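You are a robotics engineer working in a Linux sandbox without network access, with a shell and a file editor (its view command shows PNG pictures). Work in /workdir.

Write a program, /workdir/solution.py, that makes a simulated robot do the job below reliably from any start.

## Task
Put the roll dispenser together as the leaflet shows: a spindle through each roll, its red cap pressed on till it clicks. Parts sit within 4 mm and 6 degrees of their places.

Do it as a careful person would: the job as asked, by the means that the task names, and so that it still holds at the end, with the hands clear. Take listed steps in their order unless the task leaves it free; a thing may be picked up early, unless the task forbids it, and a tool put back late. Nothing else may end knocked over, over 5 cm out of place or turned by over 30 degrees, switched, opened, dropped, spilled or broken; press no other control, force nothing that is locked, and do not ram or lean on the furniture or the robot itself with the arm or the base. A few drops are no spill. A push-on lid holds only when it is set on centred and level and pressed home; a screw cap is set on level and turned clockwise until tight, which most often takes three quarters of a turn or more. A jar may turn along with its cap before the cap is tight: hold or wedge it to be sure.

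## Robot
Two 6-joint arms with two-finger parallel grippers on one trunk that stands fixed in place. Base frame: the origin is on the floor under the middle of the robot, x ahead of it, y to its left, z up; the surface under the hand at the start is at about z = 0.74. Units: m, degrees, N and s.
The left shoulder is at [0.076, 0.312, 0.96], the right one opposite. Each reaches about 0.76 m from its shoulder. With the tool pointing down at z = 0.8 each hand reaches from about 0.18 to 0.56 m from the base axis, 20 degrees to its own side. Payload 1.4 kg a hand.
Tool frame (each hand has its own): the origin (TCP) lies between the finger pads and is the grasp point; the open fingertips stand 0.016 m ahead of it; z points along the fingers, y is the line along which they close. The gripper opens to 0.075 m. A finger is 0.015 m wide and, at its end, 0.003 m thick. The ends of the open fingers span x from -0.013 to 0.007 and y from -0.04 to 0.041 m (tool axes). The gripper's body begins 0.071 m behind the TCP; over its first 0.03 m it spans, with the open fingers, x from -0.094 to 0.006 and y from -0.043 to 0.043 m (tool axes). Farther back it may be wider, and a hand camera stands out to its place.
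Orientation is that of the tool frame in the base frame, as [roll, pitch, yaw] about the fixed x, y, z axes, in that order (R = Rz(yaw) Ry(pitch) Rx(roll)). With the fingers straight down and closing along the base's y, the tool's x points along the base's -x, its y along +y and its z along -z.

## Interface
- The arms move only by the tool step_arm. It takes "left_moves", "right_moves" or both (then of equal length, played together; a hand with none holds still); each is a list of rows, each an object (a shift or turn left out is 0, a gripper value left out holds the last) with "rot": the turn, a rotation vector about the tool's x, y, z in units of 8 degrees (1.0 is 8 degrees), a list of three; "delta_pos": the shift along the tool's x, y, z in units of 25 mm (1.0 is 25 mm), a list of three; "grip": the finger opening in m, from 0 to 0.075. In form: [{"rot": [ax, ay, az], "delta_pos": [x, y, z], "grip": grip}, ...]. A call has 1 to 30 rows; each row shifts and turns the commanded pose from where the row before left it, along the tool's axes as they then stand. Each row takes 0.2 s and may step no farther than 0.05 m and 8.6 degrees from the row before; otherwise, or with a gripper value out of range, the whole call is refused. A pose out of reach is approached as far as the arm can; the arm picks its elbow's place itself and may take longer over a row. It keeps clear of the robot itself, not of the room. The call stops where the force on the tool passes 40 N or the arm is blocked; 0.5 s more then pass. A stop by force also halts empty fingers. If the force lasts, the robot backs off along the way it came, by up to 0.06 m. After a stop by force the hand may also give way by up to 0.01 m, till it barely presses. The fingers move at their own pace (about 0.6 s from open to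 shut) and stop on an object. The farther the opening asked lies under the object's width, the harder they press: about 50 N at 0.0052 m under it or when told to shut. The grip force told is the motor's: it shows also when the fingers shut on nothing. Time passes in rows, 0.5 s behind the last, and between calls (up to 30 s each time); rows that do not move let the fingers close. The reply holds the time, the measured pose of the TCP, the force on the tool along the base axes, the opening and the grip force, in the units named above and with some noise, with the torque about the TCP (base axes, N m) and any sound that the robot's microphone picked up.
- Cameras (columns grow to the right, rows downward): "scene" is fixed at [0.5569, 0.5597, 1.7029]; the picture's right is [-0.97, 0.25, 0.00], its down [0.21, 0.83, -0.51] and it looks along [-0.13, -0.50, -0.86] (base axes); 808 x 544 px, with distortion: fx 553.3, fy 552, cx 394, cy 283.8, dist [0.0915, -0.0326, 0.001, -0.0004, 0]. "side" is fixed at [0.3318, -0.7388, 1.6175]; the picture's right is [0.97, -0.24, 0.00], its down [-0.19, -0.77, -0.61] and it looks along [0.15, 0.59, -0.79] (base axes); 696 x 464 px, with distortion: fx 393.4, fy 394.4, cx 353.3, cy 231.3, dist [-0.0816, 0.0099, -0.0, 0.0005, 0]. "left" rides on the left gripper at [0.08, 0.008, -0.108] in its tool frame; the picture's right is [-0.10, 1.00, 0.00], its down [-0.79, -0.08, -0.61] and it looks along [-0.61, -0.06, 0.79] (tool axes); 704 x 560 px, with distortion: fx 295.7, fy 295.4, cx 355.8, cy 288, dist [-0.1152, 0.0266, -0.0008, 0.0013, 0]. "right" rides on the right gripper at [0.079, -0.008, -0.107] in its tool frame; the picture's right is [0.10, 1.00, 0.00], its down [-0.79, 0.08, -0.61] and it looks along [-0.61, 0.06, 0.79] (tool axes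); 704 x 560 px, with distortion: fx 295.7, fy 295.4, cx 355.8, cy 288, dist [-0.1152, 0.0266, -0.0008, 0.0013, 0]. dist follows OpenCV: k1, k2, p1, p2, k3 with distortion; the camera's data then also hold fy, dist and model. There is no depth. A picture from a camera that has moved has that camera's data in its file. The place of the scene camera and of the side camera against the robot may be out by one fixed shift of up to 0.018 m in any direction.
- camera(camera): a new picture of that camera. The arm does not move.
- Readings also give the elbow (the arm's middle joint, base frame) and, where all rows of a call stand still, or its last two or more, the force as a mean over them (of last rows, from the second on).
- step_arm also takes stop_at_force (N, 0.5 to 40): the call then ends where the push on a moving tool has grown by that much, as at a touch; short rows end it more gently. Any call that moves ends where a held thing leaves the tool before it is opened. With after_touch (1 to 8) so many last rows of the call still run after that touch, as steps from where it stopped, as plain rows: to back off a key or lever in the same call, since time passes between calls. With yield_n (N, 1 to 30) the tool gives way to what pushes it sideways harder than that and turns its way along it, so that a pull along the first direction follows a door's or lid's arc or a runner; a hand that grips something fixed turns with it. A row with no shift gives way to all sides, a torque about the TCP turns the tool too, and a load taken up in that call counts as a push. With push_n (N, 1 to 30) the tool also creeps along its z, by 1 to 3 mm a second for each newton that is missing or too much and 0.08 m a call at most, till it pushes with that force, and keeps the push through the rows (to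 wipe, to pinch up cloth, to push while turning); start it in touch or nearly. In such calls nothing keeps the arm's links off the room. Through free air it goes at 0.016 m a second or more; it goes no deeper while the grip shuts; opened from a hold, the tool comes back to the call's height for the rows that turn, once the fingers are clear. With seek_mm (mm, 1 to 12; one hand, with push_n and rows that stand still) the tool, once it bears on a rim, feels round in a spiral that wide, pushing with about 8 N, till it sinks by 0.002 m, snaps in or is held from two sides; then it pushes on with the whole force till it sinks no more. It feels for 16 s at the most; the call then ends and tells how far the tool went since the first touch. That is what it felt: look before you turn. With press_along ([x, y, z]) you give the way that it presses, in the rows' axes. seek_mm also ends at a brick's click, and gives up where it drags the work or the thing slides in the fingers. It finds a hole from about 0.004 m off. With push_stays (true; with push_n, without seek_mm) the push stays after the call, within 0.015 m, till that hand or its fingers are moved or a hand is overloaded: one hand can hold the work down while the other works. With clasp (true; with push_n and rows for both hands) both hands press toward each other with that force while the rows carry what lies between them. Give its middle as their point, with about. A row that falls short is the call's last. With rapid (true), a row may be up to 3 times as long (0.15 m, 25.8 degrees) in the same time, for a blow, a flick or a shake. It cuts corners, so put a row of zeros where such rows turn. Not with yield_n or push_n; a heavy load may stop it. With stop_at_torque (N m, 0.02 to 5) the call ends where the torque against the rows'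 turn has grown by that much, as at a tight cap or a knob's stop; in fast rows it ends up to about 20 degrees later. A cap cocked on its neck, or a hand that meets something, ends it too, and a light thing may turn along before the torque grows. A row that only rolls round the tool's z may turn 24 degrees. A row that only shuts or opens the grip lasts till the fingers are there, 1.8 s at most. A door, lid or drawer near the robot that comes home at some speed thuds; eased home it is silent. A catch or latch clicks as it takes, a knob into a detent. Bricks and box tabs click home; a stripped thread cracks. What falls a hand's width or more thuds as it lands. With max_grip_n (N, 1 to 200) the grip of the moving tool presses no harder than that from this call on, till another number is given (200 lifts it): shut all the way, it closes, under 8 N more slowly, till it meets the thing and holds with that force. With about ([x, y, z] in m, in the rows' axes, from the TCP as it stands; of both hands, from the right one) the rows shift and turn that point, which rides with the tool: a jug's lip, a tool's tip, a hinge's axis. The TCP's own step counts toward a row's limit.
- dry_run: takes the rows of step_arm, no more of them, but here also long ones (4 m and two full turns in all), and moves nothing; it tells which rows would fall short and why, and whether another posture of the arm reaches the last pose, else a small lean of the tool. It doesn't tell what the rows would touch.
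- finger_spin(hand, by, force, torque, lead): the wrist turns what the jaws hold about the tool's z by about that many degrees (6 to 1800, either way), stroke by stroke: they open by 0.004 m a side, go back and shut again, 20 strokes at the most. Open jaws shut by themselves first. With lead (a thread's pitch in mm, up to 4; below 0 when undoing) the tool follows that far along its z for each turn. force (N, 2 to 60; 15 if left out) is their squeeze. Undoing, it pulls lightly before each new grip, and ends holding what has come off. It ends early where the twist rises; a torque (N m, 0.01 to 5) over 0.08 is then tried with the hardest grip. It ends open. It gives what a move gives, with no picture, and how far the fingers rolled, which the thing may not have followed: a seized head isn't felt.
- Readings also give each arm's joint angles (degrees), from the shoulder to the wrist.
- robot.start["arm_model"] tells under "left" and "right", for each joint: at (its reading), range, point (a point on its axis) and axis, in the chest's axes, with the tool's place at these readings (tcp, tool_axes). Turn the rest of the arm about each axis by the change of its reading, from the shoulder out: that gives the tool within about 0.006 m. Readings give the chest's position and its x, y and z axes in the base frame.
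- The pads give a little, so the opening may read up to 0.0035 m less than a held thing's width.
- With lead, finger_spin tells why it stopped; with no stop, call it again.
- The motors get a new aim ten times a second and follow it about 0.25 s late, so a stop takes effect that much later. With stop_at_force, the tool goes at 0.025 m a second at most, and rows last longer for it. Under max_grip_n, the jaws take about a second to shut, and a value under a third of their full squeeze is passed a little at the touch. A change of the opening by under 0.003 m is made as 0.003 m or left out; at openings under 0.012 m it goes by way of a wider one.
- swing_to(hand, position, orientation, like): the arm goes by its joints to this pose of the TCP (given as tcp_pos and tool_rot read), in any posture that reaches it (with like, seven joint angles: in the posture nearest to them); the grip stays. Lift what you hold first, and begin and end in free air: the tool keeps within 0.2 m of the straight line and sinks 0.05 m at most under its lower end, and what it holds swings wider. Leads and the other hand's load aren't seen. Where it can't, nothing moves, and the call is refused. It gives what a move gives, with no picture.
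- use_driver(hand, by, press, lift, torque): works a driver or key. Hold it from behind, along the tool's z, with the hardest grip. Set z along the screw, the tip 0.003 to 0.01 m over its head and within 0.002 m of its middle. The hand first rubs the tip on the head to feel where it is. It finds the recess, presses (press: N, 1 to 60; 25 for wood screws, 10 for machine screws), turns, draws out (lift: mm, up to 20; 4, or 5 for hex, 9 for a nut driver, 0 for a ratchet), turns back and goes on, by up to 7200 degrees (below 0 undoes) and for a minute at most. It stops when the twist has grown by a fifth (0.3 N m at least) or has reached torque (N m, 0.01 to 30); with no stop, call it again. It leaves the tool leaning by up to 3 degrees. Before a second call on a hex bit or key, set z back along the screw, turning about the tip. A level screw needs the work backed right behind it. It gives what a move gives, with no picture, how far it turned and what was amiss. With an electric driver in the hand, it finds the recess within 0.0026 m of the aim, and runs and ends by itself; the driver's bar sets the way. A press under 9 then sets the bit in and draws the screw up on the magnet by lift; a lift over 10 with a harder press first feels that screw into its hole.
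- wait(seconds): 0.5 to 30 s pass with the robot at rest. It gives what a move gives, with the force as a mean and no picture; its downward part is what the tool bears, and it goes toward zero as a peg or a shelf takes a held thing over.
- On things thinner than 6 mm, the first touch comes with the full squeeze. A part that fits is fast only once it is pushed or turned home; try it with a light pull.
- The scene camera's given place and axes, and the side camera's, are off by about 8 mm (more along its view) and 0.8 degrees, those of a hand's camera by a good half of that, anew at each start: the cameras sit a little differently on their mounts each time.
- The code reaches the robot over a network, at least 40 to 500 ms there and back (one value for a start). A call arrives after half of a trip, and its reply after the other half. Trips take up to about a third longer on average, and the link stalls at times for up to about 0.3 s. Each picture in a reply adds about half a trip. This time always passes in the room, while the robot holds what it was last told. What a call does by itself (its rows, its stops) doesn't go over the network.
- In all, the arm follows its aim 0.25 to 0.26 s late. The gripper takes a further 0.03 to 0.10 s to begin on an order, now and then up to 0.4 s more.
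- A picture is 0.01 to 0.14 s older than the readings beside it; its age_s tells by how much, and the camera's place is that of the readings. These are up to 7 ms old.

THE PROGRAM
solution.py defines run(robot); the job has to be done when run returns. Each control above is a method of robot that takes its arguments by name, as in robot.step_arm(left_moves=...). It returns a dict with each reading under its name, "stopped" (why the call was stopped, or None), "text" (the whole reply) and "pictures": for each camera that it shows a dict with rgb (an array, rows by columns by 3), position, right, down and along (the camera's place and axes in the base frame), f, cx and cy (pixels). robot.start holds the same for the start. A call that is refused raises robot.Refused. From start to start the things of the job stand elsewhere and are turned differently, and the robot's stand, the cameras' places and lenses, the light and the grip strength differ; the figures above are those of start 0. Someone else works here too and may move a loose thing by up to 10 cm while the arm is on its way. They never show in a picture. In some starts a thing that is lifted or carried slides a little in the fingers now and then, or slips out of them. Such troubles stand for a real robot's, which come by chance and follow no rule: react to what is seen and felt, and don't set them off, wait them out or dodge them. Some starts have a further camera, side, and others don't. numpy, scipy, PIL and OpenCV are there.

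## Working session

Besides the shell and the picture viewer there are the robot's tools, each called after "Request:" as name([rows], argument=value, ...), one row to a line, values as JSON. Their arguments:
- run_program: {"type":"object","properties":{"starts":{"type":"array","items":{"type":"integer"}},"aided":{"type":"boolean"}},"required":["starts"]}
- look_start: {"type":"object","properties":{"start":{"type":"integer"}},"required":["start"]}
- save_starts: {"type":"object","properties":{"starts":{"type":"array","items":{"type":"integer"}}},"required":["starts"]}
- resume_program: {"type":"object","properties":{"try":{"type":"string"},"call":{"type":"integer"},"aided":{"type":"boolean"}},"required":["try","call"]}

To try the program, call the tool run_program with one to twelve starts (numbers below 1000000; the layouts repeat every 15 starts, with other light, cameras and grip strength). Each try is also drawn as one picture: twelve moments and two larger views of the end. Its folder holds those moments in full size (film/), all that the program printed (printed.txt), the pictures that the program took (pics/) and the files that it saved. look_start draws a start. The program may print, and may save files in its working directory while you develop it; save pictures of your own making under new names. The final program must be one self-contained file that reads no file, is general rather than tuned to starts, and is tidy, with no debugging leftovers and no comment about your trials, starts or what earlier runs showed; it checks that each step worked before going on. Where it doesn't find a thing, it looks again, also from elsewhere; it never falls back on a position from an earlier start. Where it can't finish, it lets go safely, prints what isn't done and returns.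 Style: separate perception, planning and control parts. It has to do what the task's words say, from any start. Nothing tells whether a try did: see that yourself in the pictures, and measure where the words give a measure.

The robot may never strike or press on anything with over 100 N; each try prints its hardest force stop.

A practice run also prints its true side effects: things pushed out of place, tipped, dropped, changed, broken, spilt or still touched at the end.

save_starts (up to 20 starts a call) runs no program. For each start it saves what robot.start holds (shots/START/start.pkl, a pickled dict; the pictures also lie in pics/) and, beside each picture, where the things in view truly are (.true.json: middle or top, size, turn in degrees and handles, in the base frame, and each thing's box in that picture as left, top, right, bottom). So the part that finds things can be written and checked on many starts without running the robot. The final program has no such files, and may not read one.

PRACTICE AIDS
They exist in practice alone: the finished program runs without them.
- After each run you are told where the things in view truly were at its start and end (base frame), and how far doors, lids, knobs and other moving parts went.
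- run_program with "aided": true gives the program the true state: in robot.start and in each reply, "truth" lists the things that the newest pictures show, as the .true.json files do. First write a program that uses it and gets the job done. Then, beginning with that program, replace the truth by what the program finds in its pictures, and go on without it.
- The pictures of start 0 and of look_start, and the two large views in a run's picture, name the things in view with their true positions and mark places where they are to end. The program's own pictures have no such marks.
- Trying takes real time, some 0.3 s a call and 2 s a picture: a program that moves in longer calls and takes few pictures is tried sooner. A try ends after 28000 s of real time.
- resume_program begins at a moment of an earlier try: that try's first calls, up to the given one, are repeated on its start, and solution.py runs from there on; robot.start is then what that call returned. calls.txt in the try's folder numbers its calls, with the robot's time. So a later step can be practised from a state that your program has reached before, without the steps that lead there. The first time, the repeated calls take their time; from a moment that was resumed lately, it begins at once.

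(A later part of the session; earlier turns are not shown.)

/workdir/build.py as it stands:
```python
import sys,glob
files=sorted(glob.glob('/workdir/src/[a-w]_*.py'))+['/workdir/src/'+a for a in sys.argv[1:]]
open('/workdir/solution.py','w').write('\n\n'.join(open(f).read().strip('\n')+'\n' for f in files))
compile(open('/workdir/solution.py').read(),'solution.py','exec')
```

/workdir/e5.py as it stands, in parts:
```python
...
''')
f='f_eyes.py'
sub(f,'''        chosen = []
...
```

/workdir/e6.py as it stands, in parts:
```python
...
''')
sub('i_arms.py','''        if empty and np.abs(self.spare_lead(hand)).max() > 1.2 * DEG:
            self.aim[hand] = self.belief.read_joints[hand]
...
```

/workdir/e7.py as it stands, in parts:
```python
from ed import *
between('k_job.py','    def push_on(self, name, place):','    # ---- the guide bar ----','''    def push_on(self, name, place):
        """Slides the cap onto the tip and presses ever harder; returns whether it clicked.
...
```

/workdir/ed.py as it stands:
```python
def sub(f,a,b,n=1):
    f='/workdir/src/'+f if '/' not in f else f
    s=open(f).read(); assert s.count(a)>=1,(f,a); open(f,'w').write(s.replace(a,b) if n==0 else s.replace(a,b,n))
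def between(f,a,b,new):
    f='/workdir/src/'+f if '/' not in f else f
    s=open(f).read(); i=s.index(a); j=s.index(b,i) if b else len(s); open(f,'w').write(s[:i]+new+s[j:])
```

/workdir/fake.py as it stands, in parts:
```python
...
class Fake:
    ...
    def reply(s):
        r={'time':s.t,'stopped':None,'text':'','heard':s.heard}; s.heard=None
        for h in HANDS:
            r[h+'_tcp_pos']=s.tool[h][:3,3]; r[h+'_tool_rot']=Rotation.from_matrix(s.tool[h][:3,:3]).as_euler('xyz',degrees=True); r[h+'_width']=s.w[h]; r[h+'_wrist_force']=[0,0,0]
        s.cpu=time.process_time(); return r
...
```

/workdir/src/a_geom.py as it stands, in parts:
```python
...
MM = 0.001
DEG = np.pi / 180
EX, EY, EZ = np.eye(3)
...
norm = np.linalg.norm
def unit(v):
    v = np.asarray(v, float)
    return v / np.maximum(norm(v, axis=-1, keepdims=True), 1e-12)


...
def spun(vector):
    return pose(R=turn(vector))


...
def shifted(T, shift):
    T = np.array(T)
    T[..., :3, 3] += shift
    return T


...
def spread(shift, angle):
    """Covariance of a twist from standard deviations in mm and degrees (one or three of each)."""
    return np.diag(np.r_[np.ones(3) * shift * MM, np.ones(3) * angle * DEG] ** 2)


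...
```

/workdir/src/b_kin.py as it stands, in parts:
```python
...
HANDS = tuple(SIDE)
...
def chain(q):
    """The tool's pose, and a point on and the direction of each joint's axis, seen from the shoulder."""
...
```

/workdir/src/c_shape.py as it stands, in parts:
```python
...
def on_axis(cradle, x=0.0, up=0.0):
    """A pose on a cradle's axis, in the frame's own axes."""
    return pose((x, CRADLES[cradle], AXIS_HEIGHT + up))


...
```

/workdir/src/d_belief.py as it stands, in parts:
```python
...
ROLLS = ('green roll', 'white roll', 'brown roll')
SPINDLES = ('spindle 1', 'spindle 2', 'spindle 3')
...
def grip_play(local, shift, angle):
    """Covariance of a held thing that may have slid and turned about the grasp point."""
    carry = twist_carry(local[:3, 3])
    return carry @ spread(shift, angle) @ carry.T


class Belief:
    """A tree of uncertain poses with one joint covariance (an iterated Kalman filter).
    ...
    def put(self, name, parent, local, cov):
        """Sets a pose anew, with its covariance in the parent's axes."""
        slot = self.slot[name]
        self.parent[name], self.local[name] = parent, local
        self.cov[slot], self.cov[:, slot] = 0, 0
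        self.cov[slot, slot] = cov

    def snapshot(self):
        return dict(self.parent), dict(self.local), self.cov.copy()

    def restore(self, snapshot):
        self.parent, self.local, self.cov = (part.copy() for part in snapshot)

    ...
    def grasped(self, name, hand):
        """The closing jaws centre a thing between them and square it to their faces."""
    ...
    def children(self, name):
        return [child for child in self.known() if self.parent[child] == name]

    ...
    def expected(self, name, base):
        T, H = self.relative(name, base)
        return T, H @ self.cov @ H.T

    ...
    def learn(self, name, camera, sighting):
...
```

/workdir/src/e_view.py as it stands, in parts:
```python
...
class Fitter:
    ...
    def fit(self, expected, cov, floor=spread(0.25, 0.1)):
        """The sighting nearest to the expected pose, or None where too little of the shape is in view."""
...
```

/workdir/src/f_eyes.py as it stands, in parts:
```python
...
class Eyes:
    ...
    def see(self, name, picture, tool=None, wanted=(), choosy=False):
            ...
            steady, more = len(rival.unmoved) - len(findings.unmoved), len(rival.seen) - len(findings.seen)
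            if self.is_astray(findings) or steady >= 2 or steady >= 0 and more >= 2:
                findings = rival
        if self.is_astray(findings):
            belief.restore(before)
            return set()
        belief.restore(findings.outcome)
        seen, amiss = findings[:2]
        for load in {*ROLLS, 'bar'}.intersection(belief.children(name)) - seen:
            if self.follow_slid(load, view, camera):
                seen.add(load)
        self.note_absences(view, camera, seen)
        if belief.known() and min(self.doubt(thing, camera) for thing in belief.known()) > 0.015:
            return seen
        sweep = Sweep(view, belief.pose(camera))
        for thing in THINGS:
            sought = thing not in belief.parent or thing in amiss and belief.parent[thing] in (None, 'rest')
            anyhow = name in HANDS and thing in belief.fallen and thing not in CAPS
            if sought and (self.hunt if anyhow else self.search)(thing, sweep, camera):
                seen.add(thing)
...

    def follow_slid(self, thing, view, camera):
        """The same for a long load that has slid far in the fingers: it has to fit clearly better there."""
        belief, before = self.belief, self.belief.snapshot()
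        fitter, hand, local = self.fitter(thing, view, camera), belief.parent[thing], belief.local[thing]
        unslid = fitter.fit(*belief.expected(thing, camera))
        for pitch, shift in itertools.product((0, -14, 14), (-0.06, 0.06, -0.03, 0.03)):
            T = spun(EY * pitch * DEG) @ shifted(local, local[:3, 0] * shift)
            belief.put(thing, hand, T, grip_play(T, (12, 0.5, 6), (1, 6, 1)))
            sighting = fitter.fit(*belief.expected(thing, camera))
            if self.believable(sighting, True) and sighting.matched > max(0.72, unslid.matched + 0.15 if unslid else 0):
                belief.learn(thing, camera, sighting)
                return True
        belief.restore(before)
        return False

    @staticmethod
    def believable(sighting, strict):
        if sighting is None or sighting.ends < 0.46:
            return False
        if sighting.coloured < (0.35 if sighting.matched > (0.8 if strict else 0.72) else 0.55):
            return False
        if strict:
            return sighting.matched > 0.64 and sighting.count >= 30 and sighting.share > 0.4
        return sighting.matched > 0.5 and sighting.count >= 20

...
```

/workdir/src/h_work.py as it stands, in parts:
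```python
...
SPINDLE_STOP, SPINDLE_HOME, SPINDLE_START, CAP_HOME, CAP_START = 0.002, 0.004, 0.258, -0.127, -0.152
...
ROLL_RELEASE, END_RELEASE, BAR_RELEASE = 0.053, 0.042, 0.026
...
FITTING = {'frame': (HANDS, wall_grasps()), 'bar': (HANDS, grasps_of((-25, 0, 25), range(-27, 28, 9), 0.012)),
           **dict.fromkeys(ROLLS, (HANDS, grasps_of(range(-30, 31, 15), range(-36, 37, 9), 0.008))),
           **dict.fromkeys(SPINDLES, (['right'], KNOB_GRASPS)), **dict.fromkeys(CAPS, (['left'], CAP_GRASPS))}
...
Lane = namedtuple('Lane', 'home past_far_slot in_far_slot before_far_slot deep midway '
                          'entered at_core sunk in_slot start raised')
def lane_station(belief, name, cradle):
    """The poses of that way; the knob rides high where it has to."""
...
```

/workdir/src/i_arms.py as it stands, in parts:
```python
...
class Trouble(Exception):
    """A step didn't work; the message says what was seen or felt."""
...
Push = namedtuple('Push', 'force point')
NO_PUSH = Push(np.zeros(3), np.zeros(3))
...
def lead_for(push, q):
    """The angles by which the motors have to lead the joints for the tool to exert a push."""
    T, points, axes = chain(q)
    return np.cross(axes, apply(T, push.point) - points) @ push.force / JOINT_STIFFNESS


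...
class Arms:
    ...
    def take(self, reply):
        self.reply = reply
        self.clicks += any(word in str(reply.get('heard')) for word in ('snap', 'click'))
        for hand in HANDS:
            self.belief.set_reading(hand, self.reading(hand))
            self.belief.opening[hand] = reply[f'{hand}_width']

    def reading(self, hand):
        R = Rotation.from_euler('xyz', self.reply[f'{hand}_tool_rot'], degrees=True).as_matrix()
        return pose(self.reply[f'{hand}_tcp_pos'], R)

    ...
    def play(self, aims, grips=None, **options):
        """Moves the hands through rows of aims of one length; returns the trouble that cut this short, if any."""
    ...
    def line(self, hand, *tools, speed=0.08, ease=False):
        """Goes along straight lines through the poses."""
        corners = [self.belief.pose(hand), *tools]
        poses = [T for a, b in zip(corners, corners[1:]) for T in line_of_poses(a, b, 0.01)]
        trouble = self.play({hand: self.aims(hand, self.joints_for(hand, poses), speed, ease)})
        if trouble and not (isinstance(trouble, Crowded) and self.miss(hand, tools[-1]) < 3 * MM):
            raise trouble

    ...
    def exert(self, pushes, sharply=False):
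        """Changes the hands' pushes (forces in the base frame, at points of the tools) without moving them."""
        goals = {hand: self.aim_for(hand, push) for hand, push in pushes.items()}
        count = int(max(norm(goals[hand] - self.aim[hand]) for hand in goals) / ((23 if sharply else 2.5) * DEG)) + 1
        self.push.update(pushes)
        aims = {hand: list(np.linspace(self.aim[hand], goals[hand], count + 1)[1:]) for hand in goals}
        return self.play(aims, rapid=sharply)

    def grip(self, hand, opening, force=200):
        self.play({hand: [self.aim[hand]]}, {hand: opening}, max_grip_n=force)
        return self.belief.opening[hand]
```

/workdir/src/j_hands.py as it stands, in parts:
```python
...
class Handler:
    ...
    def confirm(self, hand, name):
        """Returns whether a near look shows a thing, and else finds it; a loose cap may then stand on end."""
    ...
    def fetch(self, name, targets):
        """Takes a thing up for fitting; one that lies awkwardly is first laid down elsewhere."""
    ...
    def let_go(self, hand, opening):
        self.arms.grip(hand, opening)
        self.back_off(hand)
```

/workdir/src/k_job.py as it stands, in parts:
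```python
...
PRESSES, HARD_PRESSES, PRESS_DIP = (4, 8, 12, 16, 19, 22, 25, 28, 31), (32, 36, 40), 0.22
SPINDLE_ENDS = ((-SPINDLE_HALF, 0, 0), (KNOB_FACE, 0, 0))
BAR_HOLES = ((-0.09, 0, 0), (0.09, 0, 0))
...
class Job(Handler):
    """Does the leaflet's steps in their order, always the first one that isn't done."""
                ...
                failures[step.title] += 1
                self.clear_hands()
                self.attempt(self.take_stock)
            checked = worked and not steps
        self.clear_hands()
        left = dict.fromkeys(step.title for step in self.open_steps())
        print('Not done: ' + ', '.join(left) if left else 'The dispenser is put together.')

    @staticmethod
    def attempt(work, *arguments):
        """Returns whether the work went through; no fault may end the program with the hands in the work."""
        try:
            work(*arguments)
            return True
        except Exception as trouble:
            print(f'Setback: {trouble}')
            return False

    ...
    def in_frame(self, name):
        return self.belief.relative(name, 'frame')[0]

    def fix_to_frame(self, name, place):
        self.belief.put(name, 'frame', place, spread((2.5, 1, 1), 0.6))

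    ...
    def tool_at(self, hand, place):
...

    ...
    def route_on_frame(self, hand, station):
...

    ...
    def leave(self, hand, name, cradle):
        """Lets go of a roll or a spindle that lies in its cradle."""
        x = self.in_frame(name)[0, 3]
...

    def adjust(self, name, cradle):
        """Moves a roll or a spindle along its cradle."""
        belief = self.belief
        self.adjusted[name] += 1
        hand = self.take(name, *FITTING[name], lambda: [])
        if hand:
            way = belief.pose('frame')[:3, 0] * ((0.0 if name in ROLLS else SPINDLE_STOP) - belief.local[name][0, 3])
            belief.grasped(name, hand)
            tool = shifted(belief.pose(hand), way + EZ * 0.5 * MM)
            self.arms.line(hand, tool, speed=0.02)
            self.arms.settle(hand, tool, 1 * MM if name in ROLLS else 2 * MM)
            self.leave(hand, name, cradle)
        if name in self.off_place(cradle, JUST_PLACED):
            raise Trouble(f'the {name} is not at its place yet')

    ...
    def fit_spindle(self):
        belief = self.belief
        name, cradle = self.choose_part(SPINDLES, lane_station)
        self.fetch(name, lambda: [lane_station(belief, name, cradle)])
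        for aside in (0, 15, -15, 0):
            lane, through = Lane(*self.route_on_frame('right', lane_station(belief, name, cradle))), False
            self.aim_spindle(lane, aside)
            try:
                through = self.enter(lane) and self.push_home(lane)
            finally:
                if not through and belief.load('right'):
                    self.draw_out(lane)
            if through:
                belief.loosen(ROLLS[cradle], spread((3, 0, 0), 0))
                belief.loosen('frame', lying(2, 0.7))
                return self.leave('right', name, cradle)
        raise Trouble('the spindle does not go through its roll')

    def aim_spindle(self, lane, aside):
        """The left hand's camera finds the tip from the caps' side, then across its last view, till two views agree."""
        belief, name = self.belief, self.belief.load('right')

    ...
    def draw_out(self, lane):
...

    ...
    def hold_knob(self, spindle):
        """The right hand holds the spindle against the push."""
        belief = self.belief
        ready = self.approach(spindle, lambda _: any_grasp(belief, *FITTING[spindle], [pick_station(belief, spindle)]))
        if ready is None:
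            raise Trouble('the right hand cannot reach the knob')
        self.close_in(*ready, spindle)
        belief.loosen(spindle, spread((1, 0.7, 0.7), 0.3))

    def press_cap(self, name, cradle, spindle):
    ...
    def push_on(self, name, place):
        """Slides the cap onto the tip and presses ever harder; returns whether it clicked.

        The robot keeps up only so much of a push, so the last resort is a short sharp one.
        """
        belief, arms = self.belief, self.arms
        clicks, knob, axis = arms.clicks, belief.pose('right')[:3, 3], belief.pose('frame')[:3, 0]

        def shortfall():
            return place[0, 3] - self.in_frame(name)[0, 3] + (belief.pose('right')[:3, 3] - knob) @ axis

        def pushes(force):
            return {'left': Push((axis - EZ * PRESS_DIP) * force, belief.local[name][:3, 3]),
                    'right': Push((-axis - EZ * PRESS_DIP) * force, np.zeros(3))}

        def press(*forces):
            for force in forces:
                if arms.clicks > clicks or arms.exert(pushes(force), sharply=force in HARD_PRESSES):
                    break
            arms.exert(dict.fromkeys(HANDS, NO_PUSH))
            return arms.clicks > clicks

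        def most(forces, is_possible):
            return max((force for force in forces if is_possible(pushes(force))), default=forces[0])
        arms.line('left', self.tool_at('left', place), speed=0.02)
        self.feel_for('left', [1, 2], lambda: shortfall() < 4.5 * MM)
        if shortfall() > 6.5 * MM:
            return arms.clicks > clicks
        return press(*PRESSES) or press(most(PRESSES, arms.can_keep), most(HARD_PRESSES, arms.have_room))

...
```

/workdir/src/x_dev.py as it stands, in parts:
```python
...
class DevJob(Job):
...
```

```bash
cd /workdir; cat ed.py; cat > e1.py <<'E'
from ed import *
sub('i_arms.py', """        self.clicks += any(word in str(reply.get('heard')) for word in ('snap', 'click'))
""", """        heard = str(reply.get('heard'))
        self.clicks += ('snap' in heard or 'click' in heard) - ('pop' in heard)
""")
sub('i_arms.py', """        return self.play(aims, rapid=sharply)
""", """        trouble = self.play(aims, rapid=sharply)
        return self.check_pushes() or trouble

    def check_pushes(self):
        \"\"\"The robot may give up strong pushes without a word; the forces show what is left of them.\"\"\"
        ways = {hand: unit(push.force) for hand, push in self.push.items() if push.force.any()}
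        felt = {hand: -way @ self.reply[f'{hand}_wrist_force'] for hand, way in ways.items()}
        asked = sum(norm(push.force) for push in self.push.values())
        if asked < 20 or sum(felt.values()) > 0.6 * asked:
            return None
        for hand, way in ways.items():
            q, self.push[hand] = self.belief.read_joints[hand], Push(way * felt[hand], self.push[hand].point)
            self.aim[hand] = q + lead_for(self.push[hand], q)
        return Trouble('the robot gave the push up')

    def relax(self):
        \"\"\"Ends the pushes, after a small first step that shows whether they have been kept up.\"\"\"
        for share in (0.88, 0.0):
            self.exert({hand: Push(share * push.force, push.point) for hand, push in self.push.items()})
""")
sub('k_job.py', """            for force in forces:
                if arms.clicks > clicks or arms.exert(pushes(force), sharply=force in HARD_PRESSES):
                    break
            arms.exert(dict.fromkeys(HANDS, NO_PUSH))
            return arms.clicks > clicks
""", """            if shortfall() < 6.5 * MM:
                for force in forces:
                    if arms.clicks > clicks or arms.exert(pushes(force), sharply=force in HARD_PRESSES):
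                        break
                arms.relax()
            return arms.clicks > clicks
""")
sub('k_job.py', """        if shortfall() > 6.5 * MM:
            return arms.clicks > clicks
""", "")
sub('k_job.py', """            raise Trouble('the right hand cannot reach the knob')
""", """            raise Trouble('the right hand cannot reach the knob')
        if self.in_frame(spindle)[0, 3] > TIP_TOO_SHORT:
            raise Trouble(f'the {spindle} does not stand out far enough for its cap')
""")
sub('k_job.py', """SPINDLE_ENDS = (""", """# Drawn back this far, a spindle leaves too little of its tip for the cap; and this far, it leaves the far slot.
TIP_TOO_SHORT, TIP_INSIDE = 11 * MM, 20 * MM
SPINDLE_ENDS = (""")
sub('k_job.py', """        self.adjusted[name] += 1
        hand = self.take(name, *FITTING[name], lambda: [])
        if hand:
""", """        self.adjusted[name] += 1
        if name in SPINDLES and belief.local[name][0, 3] > TIP_INSIDE:
            self.refit_spindle(name, cradle)
        elif hand := self.take(name, *FITTING[name], lambda: []):
""")
sub('k_job.py', """        self.fetch(name, lambda: [lane_station(belief, name, cradle)])
        for aside in (0, 15, -15, 0):
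            lane, through = Lane(*self.route_on_frame('right', lane_station(belief, name, cradle))), False
""", """        self.fetch(name, lambda: [lane_station(belief, name, cradle)])
        self.thread(name, cradle)

    def refit_spindle(self, name, cradle):
        if self.take(name, *FITTING[name], lambda: [lane_station(self.belief, name, cradle)]):
            self.belief.grasped(name, 'right')
            self.draw_out(self.lane(name, cradle))
            self.thread(name, cradle)

    def lane(self, name, cradle):
        return Lane(*self.route_on_frame('right', lane_station(self.belief, name, cradle)))

    def thread(self, name, cradle):
        \"\"\"Puts the spindle in the right hand through the walls' slots and its roll.\"\"\"
        belief = self.belief
        for aside in (0, 15, -15, 0):
            lane, through = self.lane(name, cradle), False
""")
sub('f_eyes.py', """        for load in {*ROLLS, 'bar'}.intersection(belief.children(name)) - seen:
            if self.follow_slid(load, view, camera):
                seen.add(load)
""", """        loads = {*ROLLS, 'bar'}.intersection(belief.children(name)) - seen
        for thing in loads | amiss.intersection(SPINDLES, belief.children('frame')):
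            if self.follow_slid(thing, view, camera):
                seen.add(thing)
""")
between('f_eyes.py', "    def follow_slid(self, thing, view, camera):", "    @staticmethod\n    def believable", '''    def follow_slid(self, thing, view, camera):
        """The same for a long thing that has slid far: it has to fit clearly better there."""
        belief, before = self.belief, self.belief.snapshot()
        fitter = self.fitter(thing, view, camera)
        unslid = fitter.fit(*belief.expected(thing, camera))
        for T, cov in self.slid_places(thing):
            belief.put(thing, belief.parent[thing], T, cov)
            sighting = fitter.fit(*belief.expected(thing, camera))
            if self.believable(sighting, True) and sighting.matched > max(0.72, unslid.matched + 0.15 if unslid else 0):
                belief.learn(thing, camera, sighting)
                return True
        belief.restore(before)
        return False

    def slid_places(self, thing):
        """Poses, with their covariances, of a spindle along its cradle or of a load in the fingers."""
        local = self.belief.local[thing]
        if thing in SPINDLES:
            return [(shifted(local, EX * (x - local[0, 3])), spread((10, 1, 1), 0.5)) for x in np.arange(7) * 0.02]
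        places = [spun(EY * pitch * DEG) @ shifted(local, local[:3, 0] * shift)
                  for pitch, shift in itertools.product((0, -14, 14), (-0.06, 0.06, -0.03, 0.03))]
        return [(T, grip_play(T, (12, 0.5, 6), (1, 6, 1))) for T in places]

''')
E
python3 e1.py; grep -n "def follow_slid" -A28 src/f_eyes.py | tail -8; cat src/y_drop.py; python3 --version; grep -n ":=" src/*.py | head -3
```

```text
def sub(f,a,b,n=1):
    f='/workdir/src/'+f if '/' not in f else f
    s=open(f).read(); assert s.count(a)>=1,(f,a); open(f,'w').write(s.replace(a,b) if n==0 else s.replace(a,b,n))
def between(f,a,b,new):
    f='/workdir/src/'+f if '/' not in f else f
    s=open(f).read(); i=s.index(a); j=s.index(b,i) if b else len(s); open(f,'w').write(s[:i]+new+s[j:])
339-        return [(T, grip_play(T, (12, 0.5, 6), (1, 6, 1))) for T in places]
340-
341-    @staticmethod
342-    def believable(sighting, strict):
343-        if sighting is None or sighting.ends < 0.46:
344-            return False
345-        if sighting.coloured < (0.35 if sighting.matched > (0.8 if strict else 0.72) else 0.55):
346-            return False
def _lift(self, hand, name, height=0.06):
    if not hasattr(self, 'plan_drops'):
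        seed = int(self.robot.start['pictures']['scene']['f'] * 10)
        self.rng = np.random.default_rng(seed)
        self.plan_drops = [ROLLS[self.rng.integers(3)], SPINDLES[self.rng.integers(3)], CAPS[self.rng.integers(3)], 'bar']
        if self.rng.random() < 0.5: self.plan_drops.append(ROLLS[self.rng.integers(3)])
    if name in self.plan_drops:
        self.plan_drops.remove(name); self.arms.drop = int(self.rng.integers(1, 22))
    Job.lift(self, hand, name, height)
DevJob.lift = _lift
MOST_TROUBLES = 14
Python 3.13.15
src/k_job.py:255:        elif hand := self.take(name, *FITTING[name], lambda: []):
```

```bash
cd /workdir; cat > src/z_exp134.py <<'E'
np.set_printoptions(precision=1, suppress=True, linewidth=200)
def run(robot):
    belief = Belief()
    axis = np.array([np.cos(-72 * DEG), np.sin(-72 * DEG), 0])
    class A(Arms):
        def exert(self, *a, **k):
            t = super().exert(*a, **k); show(f"{norm(self.push['left'].force):.0f}/{norm(self.push['right'].force):.0f} {t}"); return t
    arms = A(robot, belief)
    p0 = {h: arms.reading(h)[:3, 3] for h in HANDS}
    def show(tag):
        r = arms.reply
        print(tag, 't%.1f' % r['time'], *[f"{h[0]} moved {(arms.reading(h)[:3, 3] - p0[h]) @ axis / MM:.1f} F {np.array(r[h + '_wrist_force']) @ axis:.1f} aim {norm((chain(arms.aim[h])[0] - chain(belief.read_joints[h])[0])[:3, 3]) / MM:.1f}" for h in HANDS], r['stopped'], r.get('heard'))
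    def pushes(force):
        return {'left': Push((axis - EZ * PRESS_DIP) * force, EZ * 0.006), 'right': Push((-axis - EZ * PRESS_DIP) * force, np.zeros(3))}
    for force in PRESSES:
        if arms.clicks or arms.exert(pushes(force)): break
    arms.relax()
    print(arms.clicks)
    arms.grip('left', END_RELEASE); show('left open'); arms.grip('right', END_RELEASE); show('right open')
E
python3 build.py z_exp134.py; cat > src/y_pull.py <<'E'
def _leave(self, hand, name, cradle):
    if not hasattr(self, 'pulls'):
        seed = int(self.robot.start['pictures']['scene']['f'] * 10)
        self.pulls = [[0.045, -0.016, -0.1], [-0.03, 0.07, 0.012], [0.025, -0.055, -0.011]][seed % 3]
    if name in SPINDLES and self.pulls:
        d = self.pulls.pop(0); lane = self.lane(name, cradle); x = self.in_frame(name)[0, 3]
        say('PULL', name, d); print('pull', name, d, 'call', self.robot.calls)
        self.arms.line(hand, self.tool_at(hand, shifted(lane.home, EX * abs(d))), speed=0.04)
        self.fix_to_frame(name, on_axis(cradle, SPINDLE_HOME))
        self.let_go(hand, END_RELEASE)
        if d > 0: self.confirm(hand, name)
        return
    Job.leave(self, hand, name, cradle)
DevJob.leave = _leave
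MOST_TROUBLES = 12
E
```

```text
(no output)
```

Request:
resume_program(try="029_start134", call=328)

```text
start 134: the program ran to its end; ended at 604 s after 11 calls; force stops 0; side effects: dp frame is still touched; picture: runs/033_start134/film.png
truly, at the start (base frame, m): dispenser frame middle [0.553, -0.21, 0.769], turned -97.0 degrees; baking paper refill middle [0.493, 0.047, 0.762], turned -107.0 degrees; cling film refill middle [0.694, 0.127, 0.762], turned -113.0 degrees; food bag refill middle [0.34, -0.191, 0.762], turned -67.0 degrees; spindle middle [0.41, -0.535, 0.761], turned 30.0 degrees; spindle middle [0.462, -0.504, 0.761], turned 30.0 degrees; spindle middle [0.514, -0.474, 0.761], turned 30.0 degrees; guide bar middle [0.525, -0.737, 0.751], turned 20.0 degrees; end cap middle [0.427, 0.182, 0.754], turned 27.0 degrees; end cap middle [0.484, 0.297, 0.754], turned 29.0 degrees; end cap middle [0.397, 0.096, 0.754], turned -15.0 degrees; red label screen middle [0.457, 0.575, 0.746], turned -85.0 degrees; yellow label screen middle [0.542, 0.597, 0.746], turned -93.0 degrees; spindle rest middle [0.456, -0.495, 0.752], turned -60.0 degrees
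truly, at the end (base frame, m): dispenser frame middle [0.356, -0.157, 0.769], turned -71.0 degrees; baking paper refill middle [0.314, -0.171, 0.776], turned 108.0 degrees; cling film refill middle [0.371, -0.152, 0.776], turned 109.0 degrees; food bag refill middle [0.428, -0.13, 0.776], turned 109.0 degrees; spindle middle [0.316, -0.177, 0.776], turned 19.0 degrees; spindle middle [0.372, -0.156, 0.776], turned 19.0 degrees; spindle middle [0.429, -0.137, 0.776], turned -161.0 degrees; guide bar middle [0.525, -0.737, 0.751], turned 20.0 degrees; end cap middle [0.387, -0.013, 0.776], turned 19.0 degrees; end cap middle [0.484, 0.297, 0.754], turned 29.0 degrees; end cap middle [0.274, -0.053, 0.776], turned 19.0 degrees; spindle rest middle [0.456, -0.495, 0.752], turned -60.0 degrees; leaflet middle [0.802, -0.328, 0.873], turned -89.0 degrees
4/4 None t591.5 l moved 5.4 F -6.0 aim 13.8 r moved -1.1 F 6.2 aim 10.6 None None
8/8 None t592.6 l moved 6.8 F -8.9 aim 31.8 r moved -2.3 F 13.7 aim 20.6 None None
12/12 None t593.9 l moved 8.1 F -14.0 aim 50.1 r moved -3.5 F 14.8 aim 30.5 None None
16/16 None t595.1 l moved 9.0 F -13.6 aim 68.5 r moved -5.2 F 22.3 aim 39.5 None None
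19/19 None t596.3 l moved 10.1 F -20.0 aim 81.3 r moved -5.8 F 22.4 aim 46.8 None None
23/23 None t597.6 l moved 10.8 F -18.4 aim 94.8 r moved -6.7 F 27.2 aim 53.7 None None
26/26 None t598.8 l moved 12.3 F -21.2 aim 107.2 r moved -7.5 F 27.5 aim 60.5 None snap
5/4 the robot gave the push up t600.5 l moved 5.6 F 4.7 aim 23.7 r moved -0.5 F 3.6 aim 12.2 None None
0/0 None t601.6 l moved 8.5 F -0.3 aim 3.5 r moved 3.2 F -1.0 aim 3.9 None None
1
left open t602.8 l moved 13.4 F -0.9 aim 9.6 r moved 3.3 F -1.9 aim 4.1 None None
right open t604.0 l moved 13.4 F -3.0 aim 9.6 r moved 8.3 F 0.8 aim 11.1 None None
```

```bash
cd /workdir; grep -n "^RESUME" src/x_dev.py; python3 build.py x_dev.py y_pull.py
```

```text
97:RESUME, MOST_TROUBLES = None, 9
```

Request:
run_program(starts=[111,113,117,119], aided=true)

```text
start 111: the program ran to its end; ended at 2612 s after 1475 calls; force stops 42, the hardest at 62 N; side effects: none; picture: runs/034_start111/film.png
truly, at the start (base frame, m): dispenser frame middle [0.53, 0.171, 0.769], turned -94.0 degrees; baking paper refill middle [0.519, 0.413, 0.762], turned -86.0 degrees; cling film refill middle [0.676, 0.454, 0.762], turned -53.0 degrees; food bag refill middle [0.32, 0.315, 0.762], turned 86.0 degrees; spindle middle [0.401, -0.125, 0.761], turned 8.0 degrees; spindle middle [0.461, -0.117, 0.761], turned 8.0 degrees; spindle middle [0.52, -0.109, 0.761], turned 8.0 degrees; guide bar middle [0.643, -0.167, 0.751], turned -91.0 degrees; end cap middle [0.321, 0.555, 0.754], turned -22.0 degrees; end cap middle [0.321, 0.619, 0.754], turned 15.0 degrees; end cap middle [0.5, 0.619, 0.754], turned 30.0 degrees; foil sample middle [0.298, -0.599, 0.751], turned -2.0 degrees; paper sample middle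 [0.473, -0.604, 0.751], turned 3.0 degrees; spindle rest middle [0.459, -0.106, 0.752], turned -82.0 degrees; sample box inner wall middle [0.388, -0.719, 0.741], turned to -0.0 degrees (shut 90.0, open 0.0); sample box wall top middle [0.388, -0.75, 0.741], turned to -0.0 degrees (shut 90.0, open 0.0)
truly, at the end (base frame, m): dispenser frame middle [0.298, 0.253, 0.769], turned -81.0 degrees; baking paper refill middle [0.254, 0.246, 0.776], turned -81.0 degrees; cling film refill middle [0.315, 0.253, 0.776], turned 100.0 degrees; food bag refill middle [0.373, 0.267, 0.776], turned -81.0 degrees; spindle middle [0.256, 0.241, 0.776], turned 10.0 degrees; spindle middle [0.314, 0.251, 0.776], turned -170.0 degrees; spindle middle [0.374, 0.26, 0.776], turned 10.0 degrees; guide bar middle [0.211, 0.238, 0.765], turned -80.0 degrees; end cap middle [0.234, 0.37, 0.776], turned 10.0 degrees; end cap middle [0.352, 0.39, 0.776], turned 10.0 degrees; end cap middle [0.293, 0.38, 0.776], turned 10.0 degrees; foil sample middle [0.298, -0.599, 0.751], turned -2.0 degrees; paper sample middle [0.473, -0.604, 0.751], turned 3.0 degrees; sample box inner wall middle [0.388, -0.719, 0.741], turned to -0.0 degrees (shut 90.0, open 0.0); sample box wall top middle [0.388, -0.75, 0.741], turned to -0.0 degrees (shut 90.0, open 0.0); sample box right front ear middle [0.251, -0.782, 0.741], turned to -0.0 degrees (shut 90.0, open 0.0)
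truly, parts that move: sample box inner wall turns from 90 (shut) to 0 (open) degrees: -0 at the start, -0 to -0 on the way, -0 at the end; sample box wall top turns from 90 (shut) to 0 (open) degrees: -0 at the start, -0 to -0 on the way, -0 at the end; sample box right front ear turns from 90 (shut) to 0 (open) degrees: -0 at the start, -0 to -0 on the way, -0 at the end; sample box front wall turns from 90 (shut) to 0 (open) degrees: -0 at the start, -0 to -0 on the way, -0 at the end
pull spindle 1 -0.03 call 133
pull spindle 2 0.07 call 163
pull spindle 2 0.012 call 204
Setback Trouble('the cap does not click on') call 505
Setback Trouble('the cap does not click on') call 709
Setback Trouble('the cap does not click on') call 906
Setback Trouble('the cap does not click on') call 1157
Setback Trouble('the spindle 2 does not stand out far enough for its cap') call 1220
Setback Trouble('the cap does not click on') call 1296
Setback Trouble('the right hand did not get hold of the bar') call 1408
Setback Trouble('the guide bar lay on its side') call 1433
The dispenser is put together.

start 113: the program ran to its end; ended at 1015 s after 539 calls; force stops 1, the hardest at 46 N; side effects: none; picture: runs/034_start113/film.png
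truly, at the start (base frame, m): dispenser frame middle [0.545, 0.224, 0.769], turned 93.0 degrees; baking paper refill middle [0.258, 0.46, 0.762], turned -85.0 degrees; cling film refill middle [0.637, 0.514, 0.762], turned 4.0 degrees; food bag refill middle [0.358, 0.303, 0.762], turned -103.0 degrees; spindle middle [0.383, -0.034, 0.761], turned -31.0 degrees; spindle middle [0.435, -0.065, 0.761], turned -31.0 degrees; spindle middle [0.486, -0.096, 0.761], turned -31.0 degrees; guide bar middle [0.635, -0.317, 0.751], turned 23.0 degrees; end cap middle [0.514, 0.628, 0.754], turned -15.0 degrees; end cap middle [0.452, 0.619, 0.754], turned 19.0 degrees; end cap middle [0.398, 0.606, 0.754], turned 23.0 degrees; spindle rest middle [0.44, -0.055, 0.752], turned -121.0 degrees
truly, at the end (base frame, m): dispenser frame middle [0.353, 0.299, 0.769], turned -89.0 degrees; baking paper refill middle [0.309, 0.299, 0.776], turned 91.0 degrees; cling film refill middle [0.369, 0.299, 0.776], turned -89.0 degrees; food bag refill middle [0.429, 0.301, 0.776], turned 91.0 degrees; spindle middle [0.369, 0.295, 0.776], turned 1.0 degrees; spindle middle [0.309, 0.294, 0.776], turned -179.0 degrees; spindle middle [0.429, 0.296, 0.776], turned 1.0 degrees; guide bar middle [0.264, 0.298, 0.765], turned 91.0 degrees; end cap middle [0.307, 0.425, 0.776], turned 1.0 degrees; end cap middle [0.367, 0.426, 0.776], turned -179.0 degrees; end cap middle [0.427, 0.427, 0.776], turned 1.0 degrees; foil sample middle [0.298, -0.599, 0.751], turned -2.0 degrees; paper sample middle [0.473, -0.604, 0.751], turned 3.0 degrees; sample box inner wall middle [0.388, -0.719, 0.741], turned to -0.0 degrees (shut 90.0, open 0.0); sample box wall top middle [0.388, -0.75, 0.741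], turned to -0.0 degrees (shut 90.0, open 0.0); sample box right front ear middle [0.251, -0.782, 0.741], turned to -0.0 degrees (shut 90.0, open 0.0)
truly, parts that move: sample box inner wall turns from 90 (shut) to 0 (open) degrees: -0 at the start, -0 to -0 on the way, -0 at the end; sample box wall top turns from 90 (shut) to 0 (open) degrees: -0 at the start, -0 to -0 on the way, -0 at the end; sample box right front ear turns from 90 (shut) to 0 (open) degrees: -0 at the start, -0 to -0 on the way, -0 at the end; sample box front wall turns from 90 (shut) to 0 (open) degrees: -0 at the start, -0 to -0 on the way, -0 at the end
pull spindle 1 -0.03 call 156
pull spindle 2 0.07 call 186
pull spindle 1 0.012 call 203
Setback Trouble('the spindle 1 does not stand out far enough for its cap') call 321
Setback Trouble('a move was stopped in row 4 (left hand): the force on the tool passed its limit at 46 N (the readings are from after the stop); the commanded pose is now the measured one') call 498
The dispenser is put together.

start 117: the program ran to its end; ended at 1698 s after 718 calls; force stops 0; side effects: dp spindle on the floor; dp cap is still touched; picture: runs/034_start117/film.png
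truly, at the start (base frame, m): dispenser frame middle [0.576, 0.028, 0.769], turned -95.0 degrees; baking paper refill middle [0.384, 0.378, 0.762], turned 0.0 degrees; cling film refill middle [0.682, 0.309, 0.762], turned 104.0 degrees; food bag refill middle [0.378, 0.253, 0.762], turned -143.0 degrees; spindle middle [0.447, -0.279, 0.761], turned 17.0 degrees; spindle middle [0.504, -0.261, 0.761], turned 17.0 degrees; spindle middle [0.562, -0.243, 0.761], turned 17.0 degrees; guide bar middle [0.5, -0.525, 0.751], turned 24.0 degrees; end cap middle [0.404, 0.445, 0.754], turned -14.0 degrees; end cap middle [0.564, 0.512, 0.754], turned 15.0 degrees; end cap middle [0.528, 0.459, 0.754], turned 32.0 degrees; spindle rest middle [0.501, -0.251, 0.752], turned -73.0 degrees; foil sample middle [0.348, -0.749, 0.751], turned -2.0 degrees
truly, at the end (base frame, m): dispenser frame middle [0.451, 0.084, 0.769], turned -77.0 degrees; baking paper refill middle [0.409, 0.074, 0.776], turned -77.0 degrees; food bag refill middle [0.525, 0.102, 0.776], turned 104.0 degrees; spindle middle [0.526, 0.097, 0.776], turned 13.0 degrees; spindle middle [0.412, 0.056, 0.776], turned 13.0 degrees; spindle middle [0.291, -0.086, 0.035], turned -120.0 degrees; guide bar middle [0.5, -0.525, 0.751], turned 24.0 degrees; end cap middle [0.399, 0.451, 0.811], turned 31.0 degrees; end cap middle [0.564, 0.512, 0.754], turned 15.0 degrees; end cap middle [0.496, 0.224, 0.776], turned -167.0 degrees; spindle rest middle [0.489, -0.252, 0.752], turned -74.0 degrees; red label screen middle [0.507, 0.825, 0.746], turned -85.0 degrees; leaflet middle [0.864, -0.049, 0.873], turned -94.0 degrees; yellow label screen middle [0.592, 0.847, 0.746], turned -93.0 degrees
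Setback Trouble('the white roll is no longer in the left hand') call 55
pull spindle 2 -0.03 call 134
pull spindle 3 0.07 call 169
pull spindle 2 0.012 call 215
Setback Trouble('the spindle 2 is not at its place yet') call 226
Setback Trouble('the spindle 2 is not at its place yet') call 261
Setback Trouble('the spindle 2 is not at its place yet') call 294
Setback Trouble('the right hand cannot reach there') call 315
Setback Trouble('the right hand cannot reach there') call 378
Setback Trouble('the spindle 1 is out of reach') call 417
Setback Trouble('the right hand cannot reach there') call 439
Setback Trouble('the right hand cannot reach there') call 488
Setback Trouble('the spindle 2 does not stand out far enough for its cap') call 604
Setback Trouble('the spindle 2 does not stand out far enough for its cap') call 627
Setback Trouble('the spindle 2 does not stand out far enough for its cap') call 697
Setback Trouble('the spindle 2 does not stand out far enough for its cap') call 718
Traceback (most recent call last):
  File "solution.py", line 3134, in attempt
    work(*a); return True
    ~~~~^^^^
  File "solution.py", line 3145, in method
    return getattr(Job, name)(self, *a, **k)
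           ~~~~~~~~~~~~~~~~~~^^^^^^^^^^^^^^^
  File "solution.py", line 2943, in fit_cap
    self.hold_knob(spindle)
    ~~~~~~~~~~~~~~^^^^^^^^^
  File "solution.py", line 2959, in hold_knob
    raise Trouble(f'the {spindle} does not stand out far enough for its cap')
<run_path>.Trouble: the spindle 2 does not stand out far enough for its cap

During handling of the above exception, another exception occurred:

Traceback (most recent call last):
  File "solution.py", line 3154, in run
    try: job.run()
         ~~~~~~~^^
  File "solution.py", line 2621, in run
    worked = self.attempt(step.work)
  File "solution.py", line 3139, in attempt
    if self.troubles > MOST_TROUBLES: raise Enough(str(trouble))
                                      ^^^^^^^^^^^^^^^^^^^^^^^^^^
<run_path>.Enough: the spindle 2 does not stand out far enough for its cap

start 119: the program ran to its end; ended at 776 s after 526 calls; force stops 0; side effects: none; picture: runs/034_start119/film.png
truly, at the start (base frame, m): dispenser frame middle [0.553, -0.21, 0.769], turned -97.0 degrees; baking paper refill middle [0.493, 0.047, 0.762], turned -107.0 degrees; cling film refill middle [0.694, 0.127, 0.762], turned -113.0 degrees; food bag refill middle [0.34, -0.191, 0.762], turned -67.0 degrees; spindle middle [0.41, -0.535, 0.761], turned 30.0 degrees; spindle middle [0.462, -0.504, 0.761], turned 30.0 degrees; spindle middle [0.514, -0.474, 0.761], turned 30.0 degrees; guide bar middle [0.525, -0.737, 0.751], turned 20.0 degrees; end cap middle [0.427, 0.182, 0.754], turned 27.0 degrees; end cap middle [0.484, 0.297, 0.754], turned 29.0 degrees; end cap middle [0.397, 0.096, 0.754], turned -15.0 degrees; red label screen middle [0.457, 0.575, 0.746], turned -85.0 degrees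; spindle rest middle [0.456, -0.495, 0.752], turned -60.0 degrees; yellow label screen middle [0.542, 0.597, 0.746], turned -93.0 degrees
truly, at the end (base frame, m): dispenser frame middle [0.37, -0.167, 0.769], turned -108.0 degrees; baking paper refill middle [0.329, -0.152, 0.776], turned -108.0 degrees; cling film refill middle [0.385, -0.172, 0.776], turned 71.0 degrees; food bag refill middle [0.443, -0.191, 0.776], turned 72.0 degrees; spindle middle [0.369, -0.22, 0.775], turned -18.0 degrees; spindle middle [0.33, 0.176, 0.751], turned 150.0 degrees; spindle middle [0.514, -0.473, 0.761], turned 30.0 degrees; guide bar middle [0.525, -0.737, 0.751], turned 20.0 degrees; end cap middle [0.427, 0.182, 0.754], turned 27.0 degrees; end cap middle [0.484, 0.297, 0.754], turned 29.0 degrees; end cap middle [0.397, 0.096, 0.754], turned -15.0 degrees; spindle rest middle [0.456, -0.494, 0.752], turned -60.0 degrees; red label screen middle [0.457, 0.575, 0.746], turned -85.0 degrees; yellow label screen middle [0.542, 0.597, 0.746], turned -93.0 degrees
pull spindle 1 0.045 call 138
Setback Trouble('the spindles cannot be brought to the frame') call 207
Setback Trouble('the spindles cannot be brought to the frame') call 268
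Setback Trouble('the spindles cannot be brought to the frame') call 330
Setback Trouble('the spindles cannot be brought to the frame') call 391
Setback Trouble('the spindles cannot be brought to the frame') call 458
Setback Trouble('the spindles cannot be brought to the frame') call 519
Not done: fitting spindle 2, fitting spindle 3, fitting cap 1, fitting cap 2, fitting cap 3, fitting the guide bar
```

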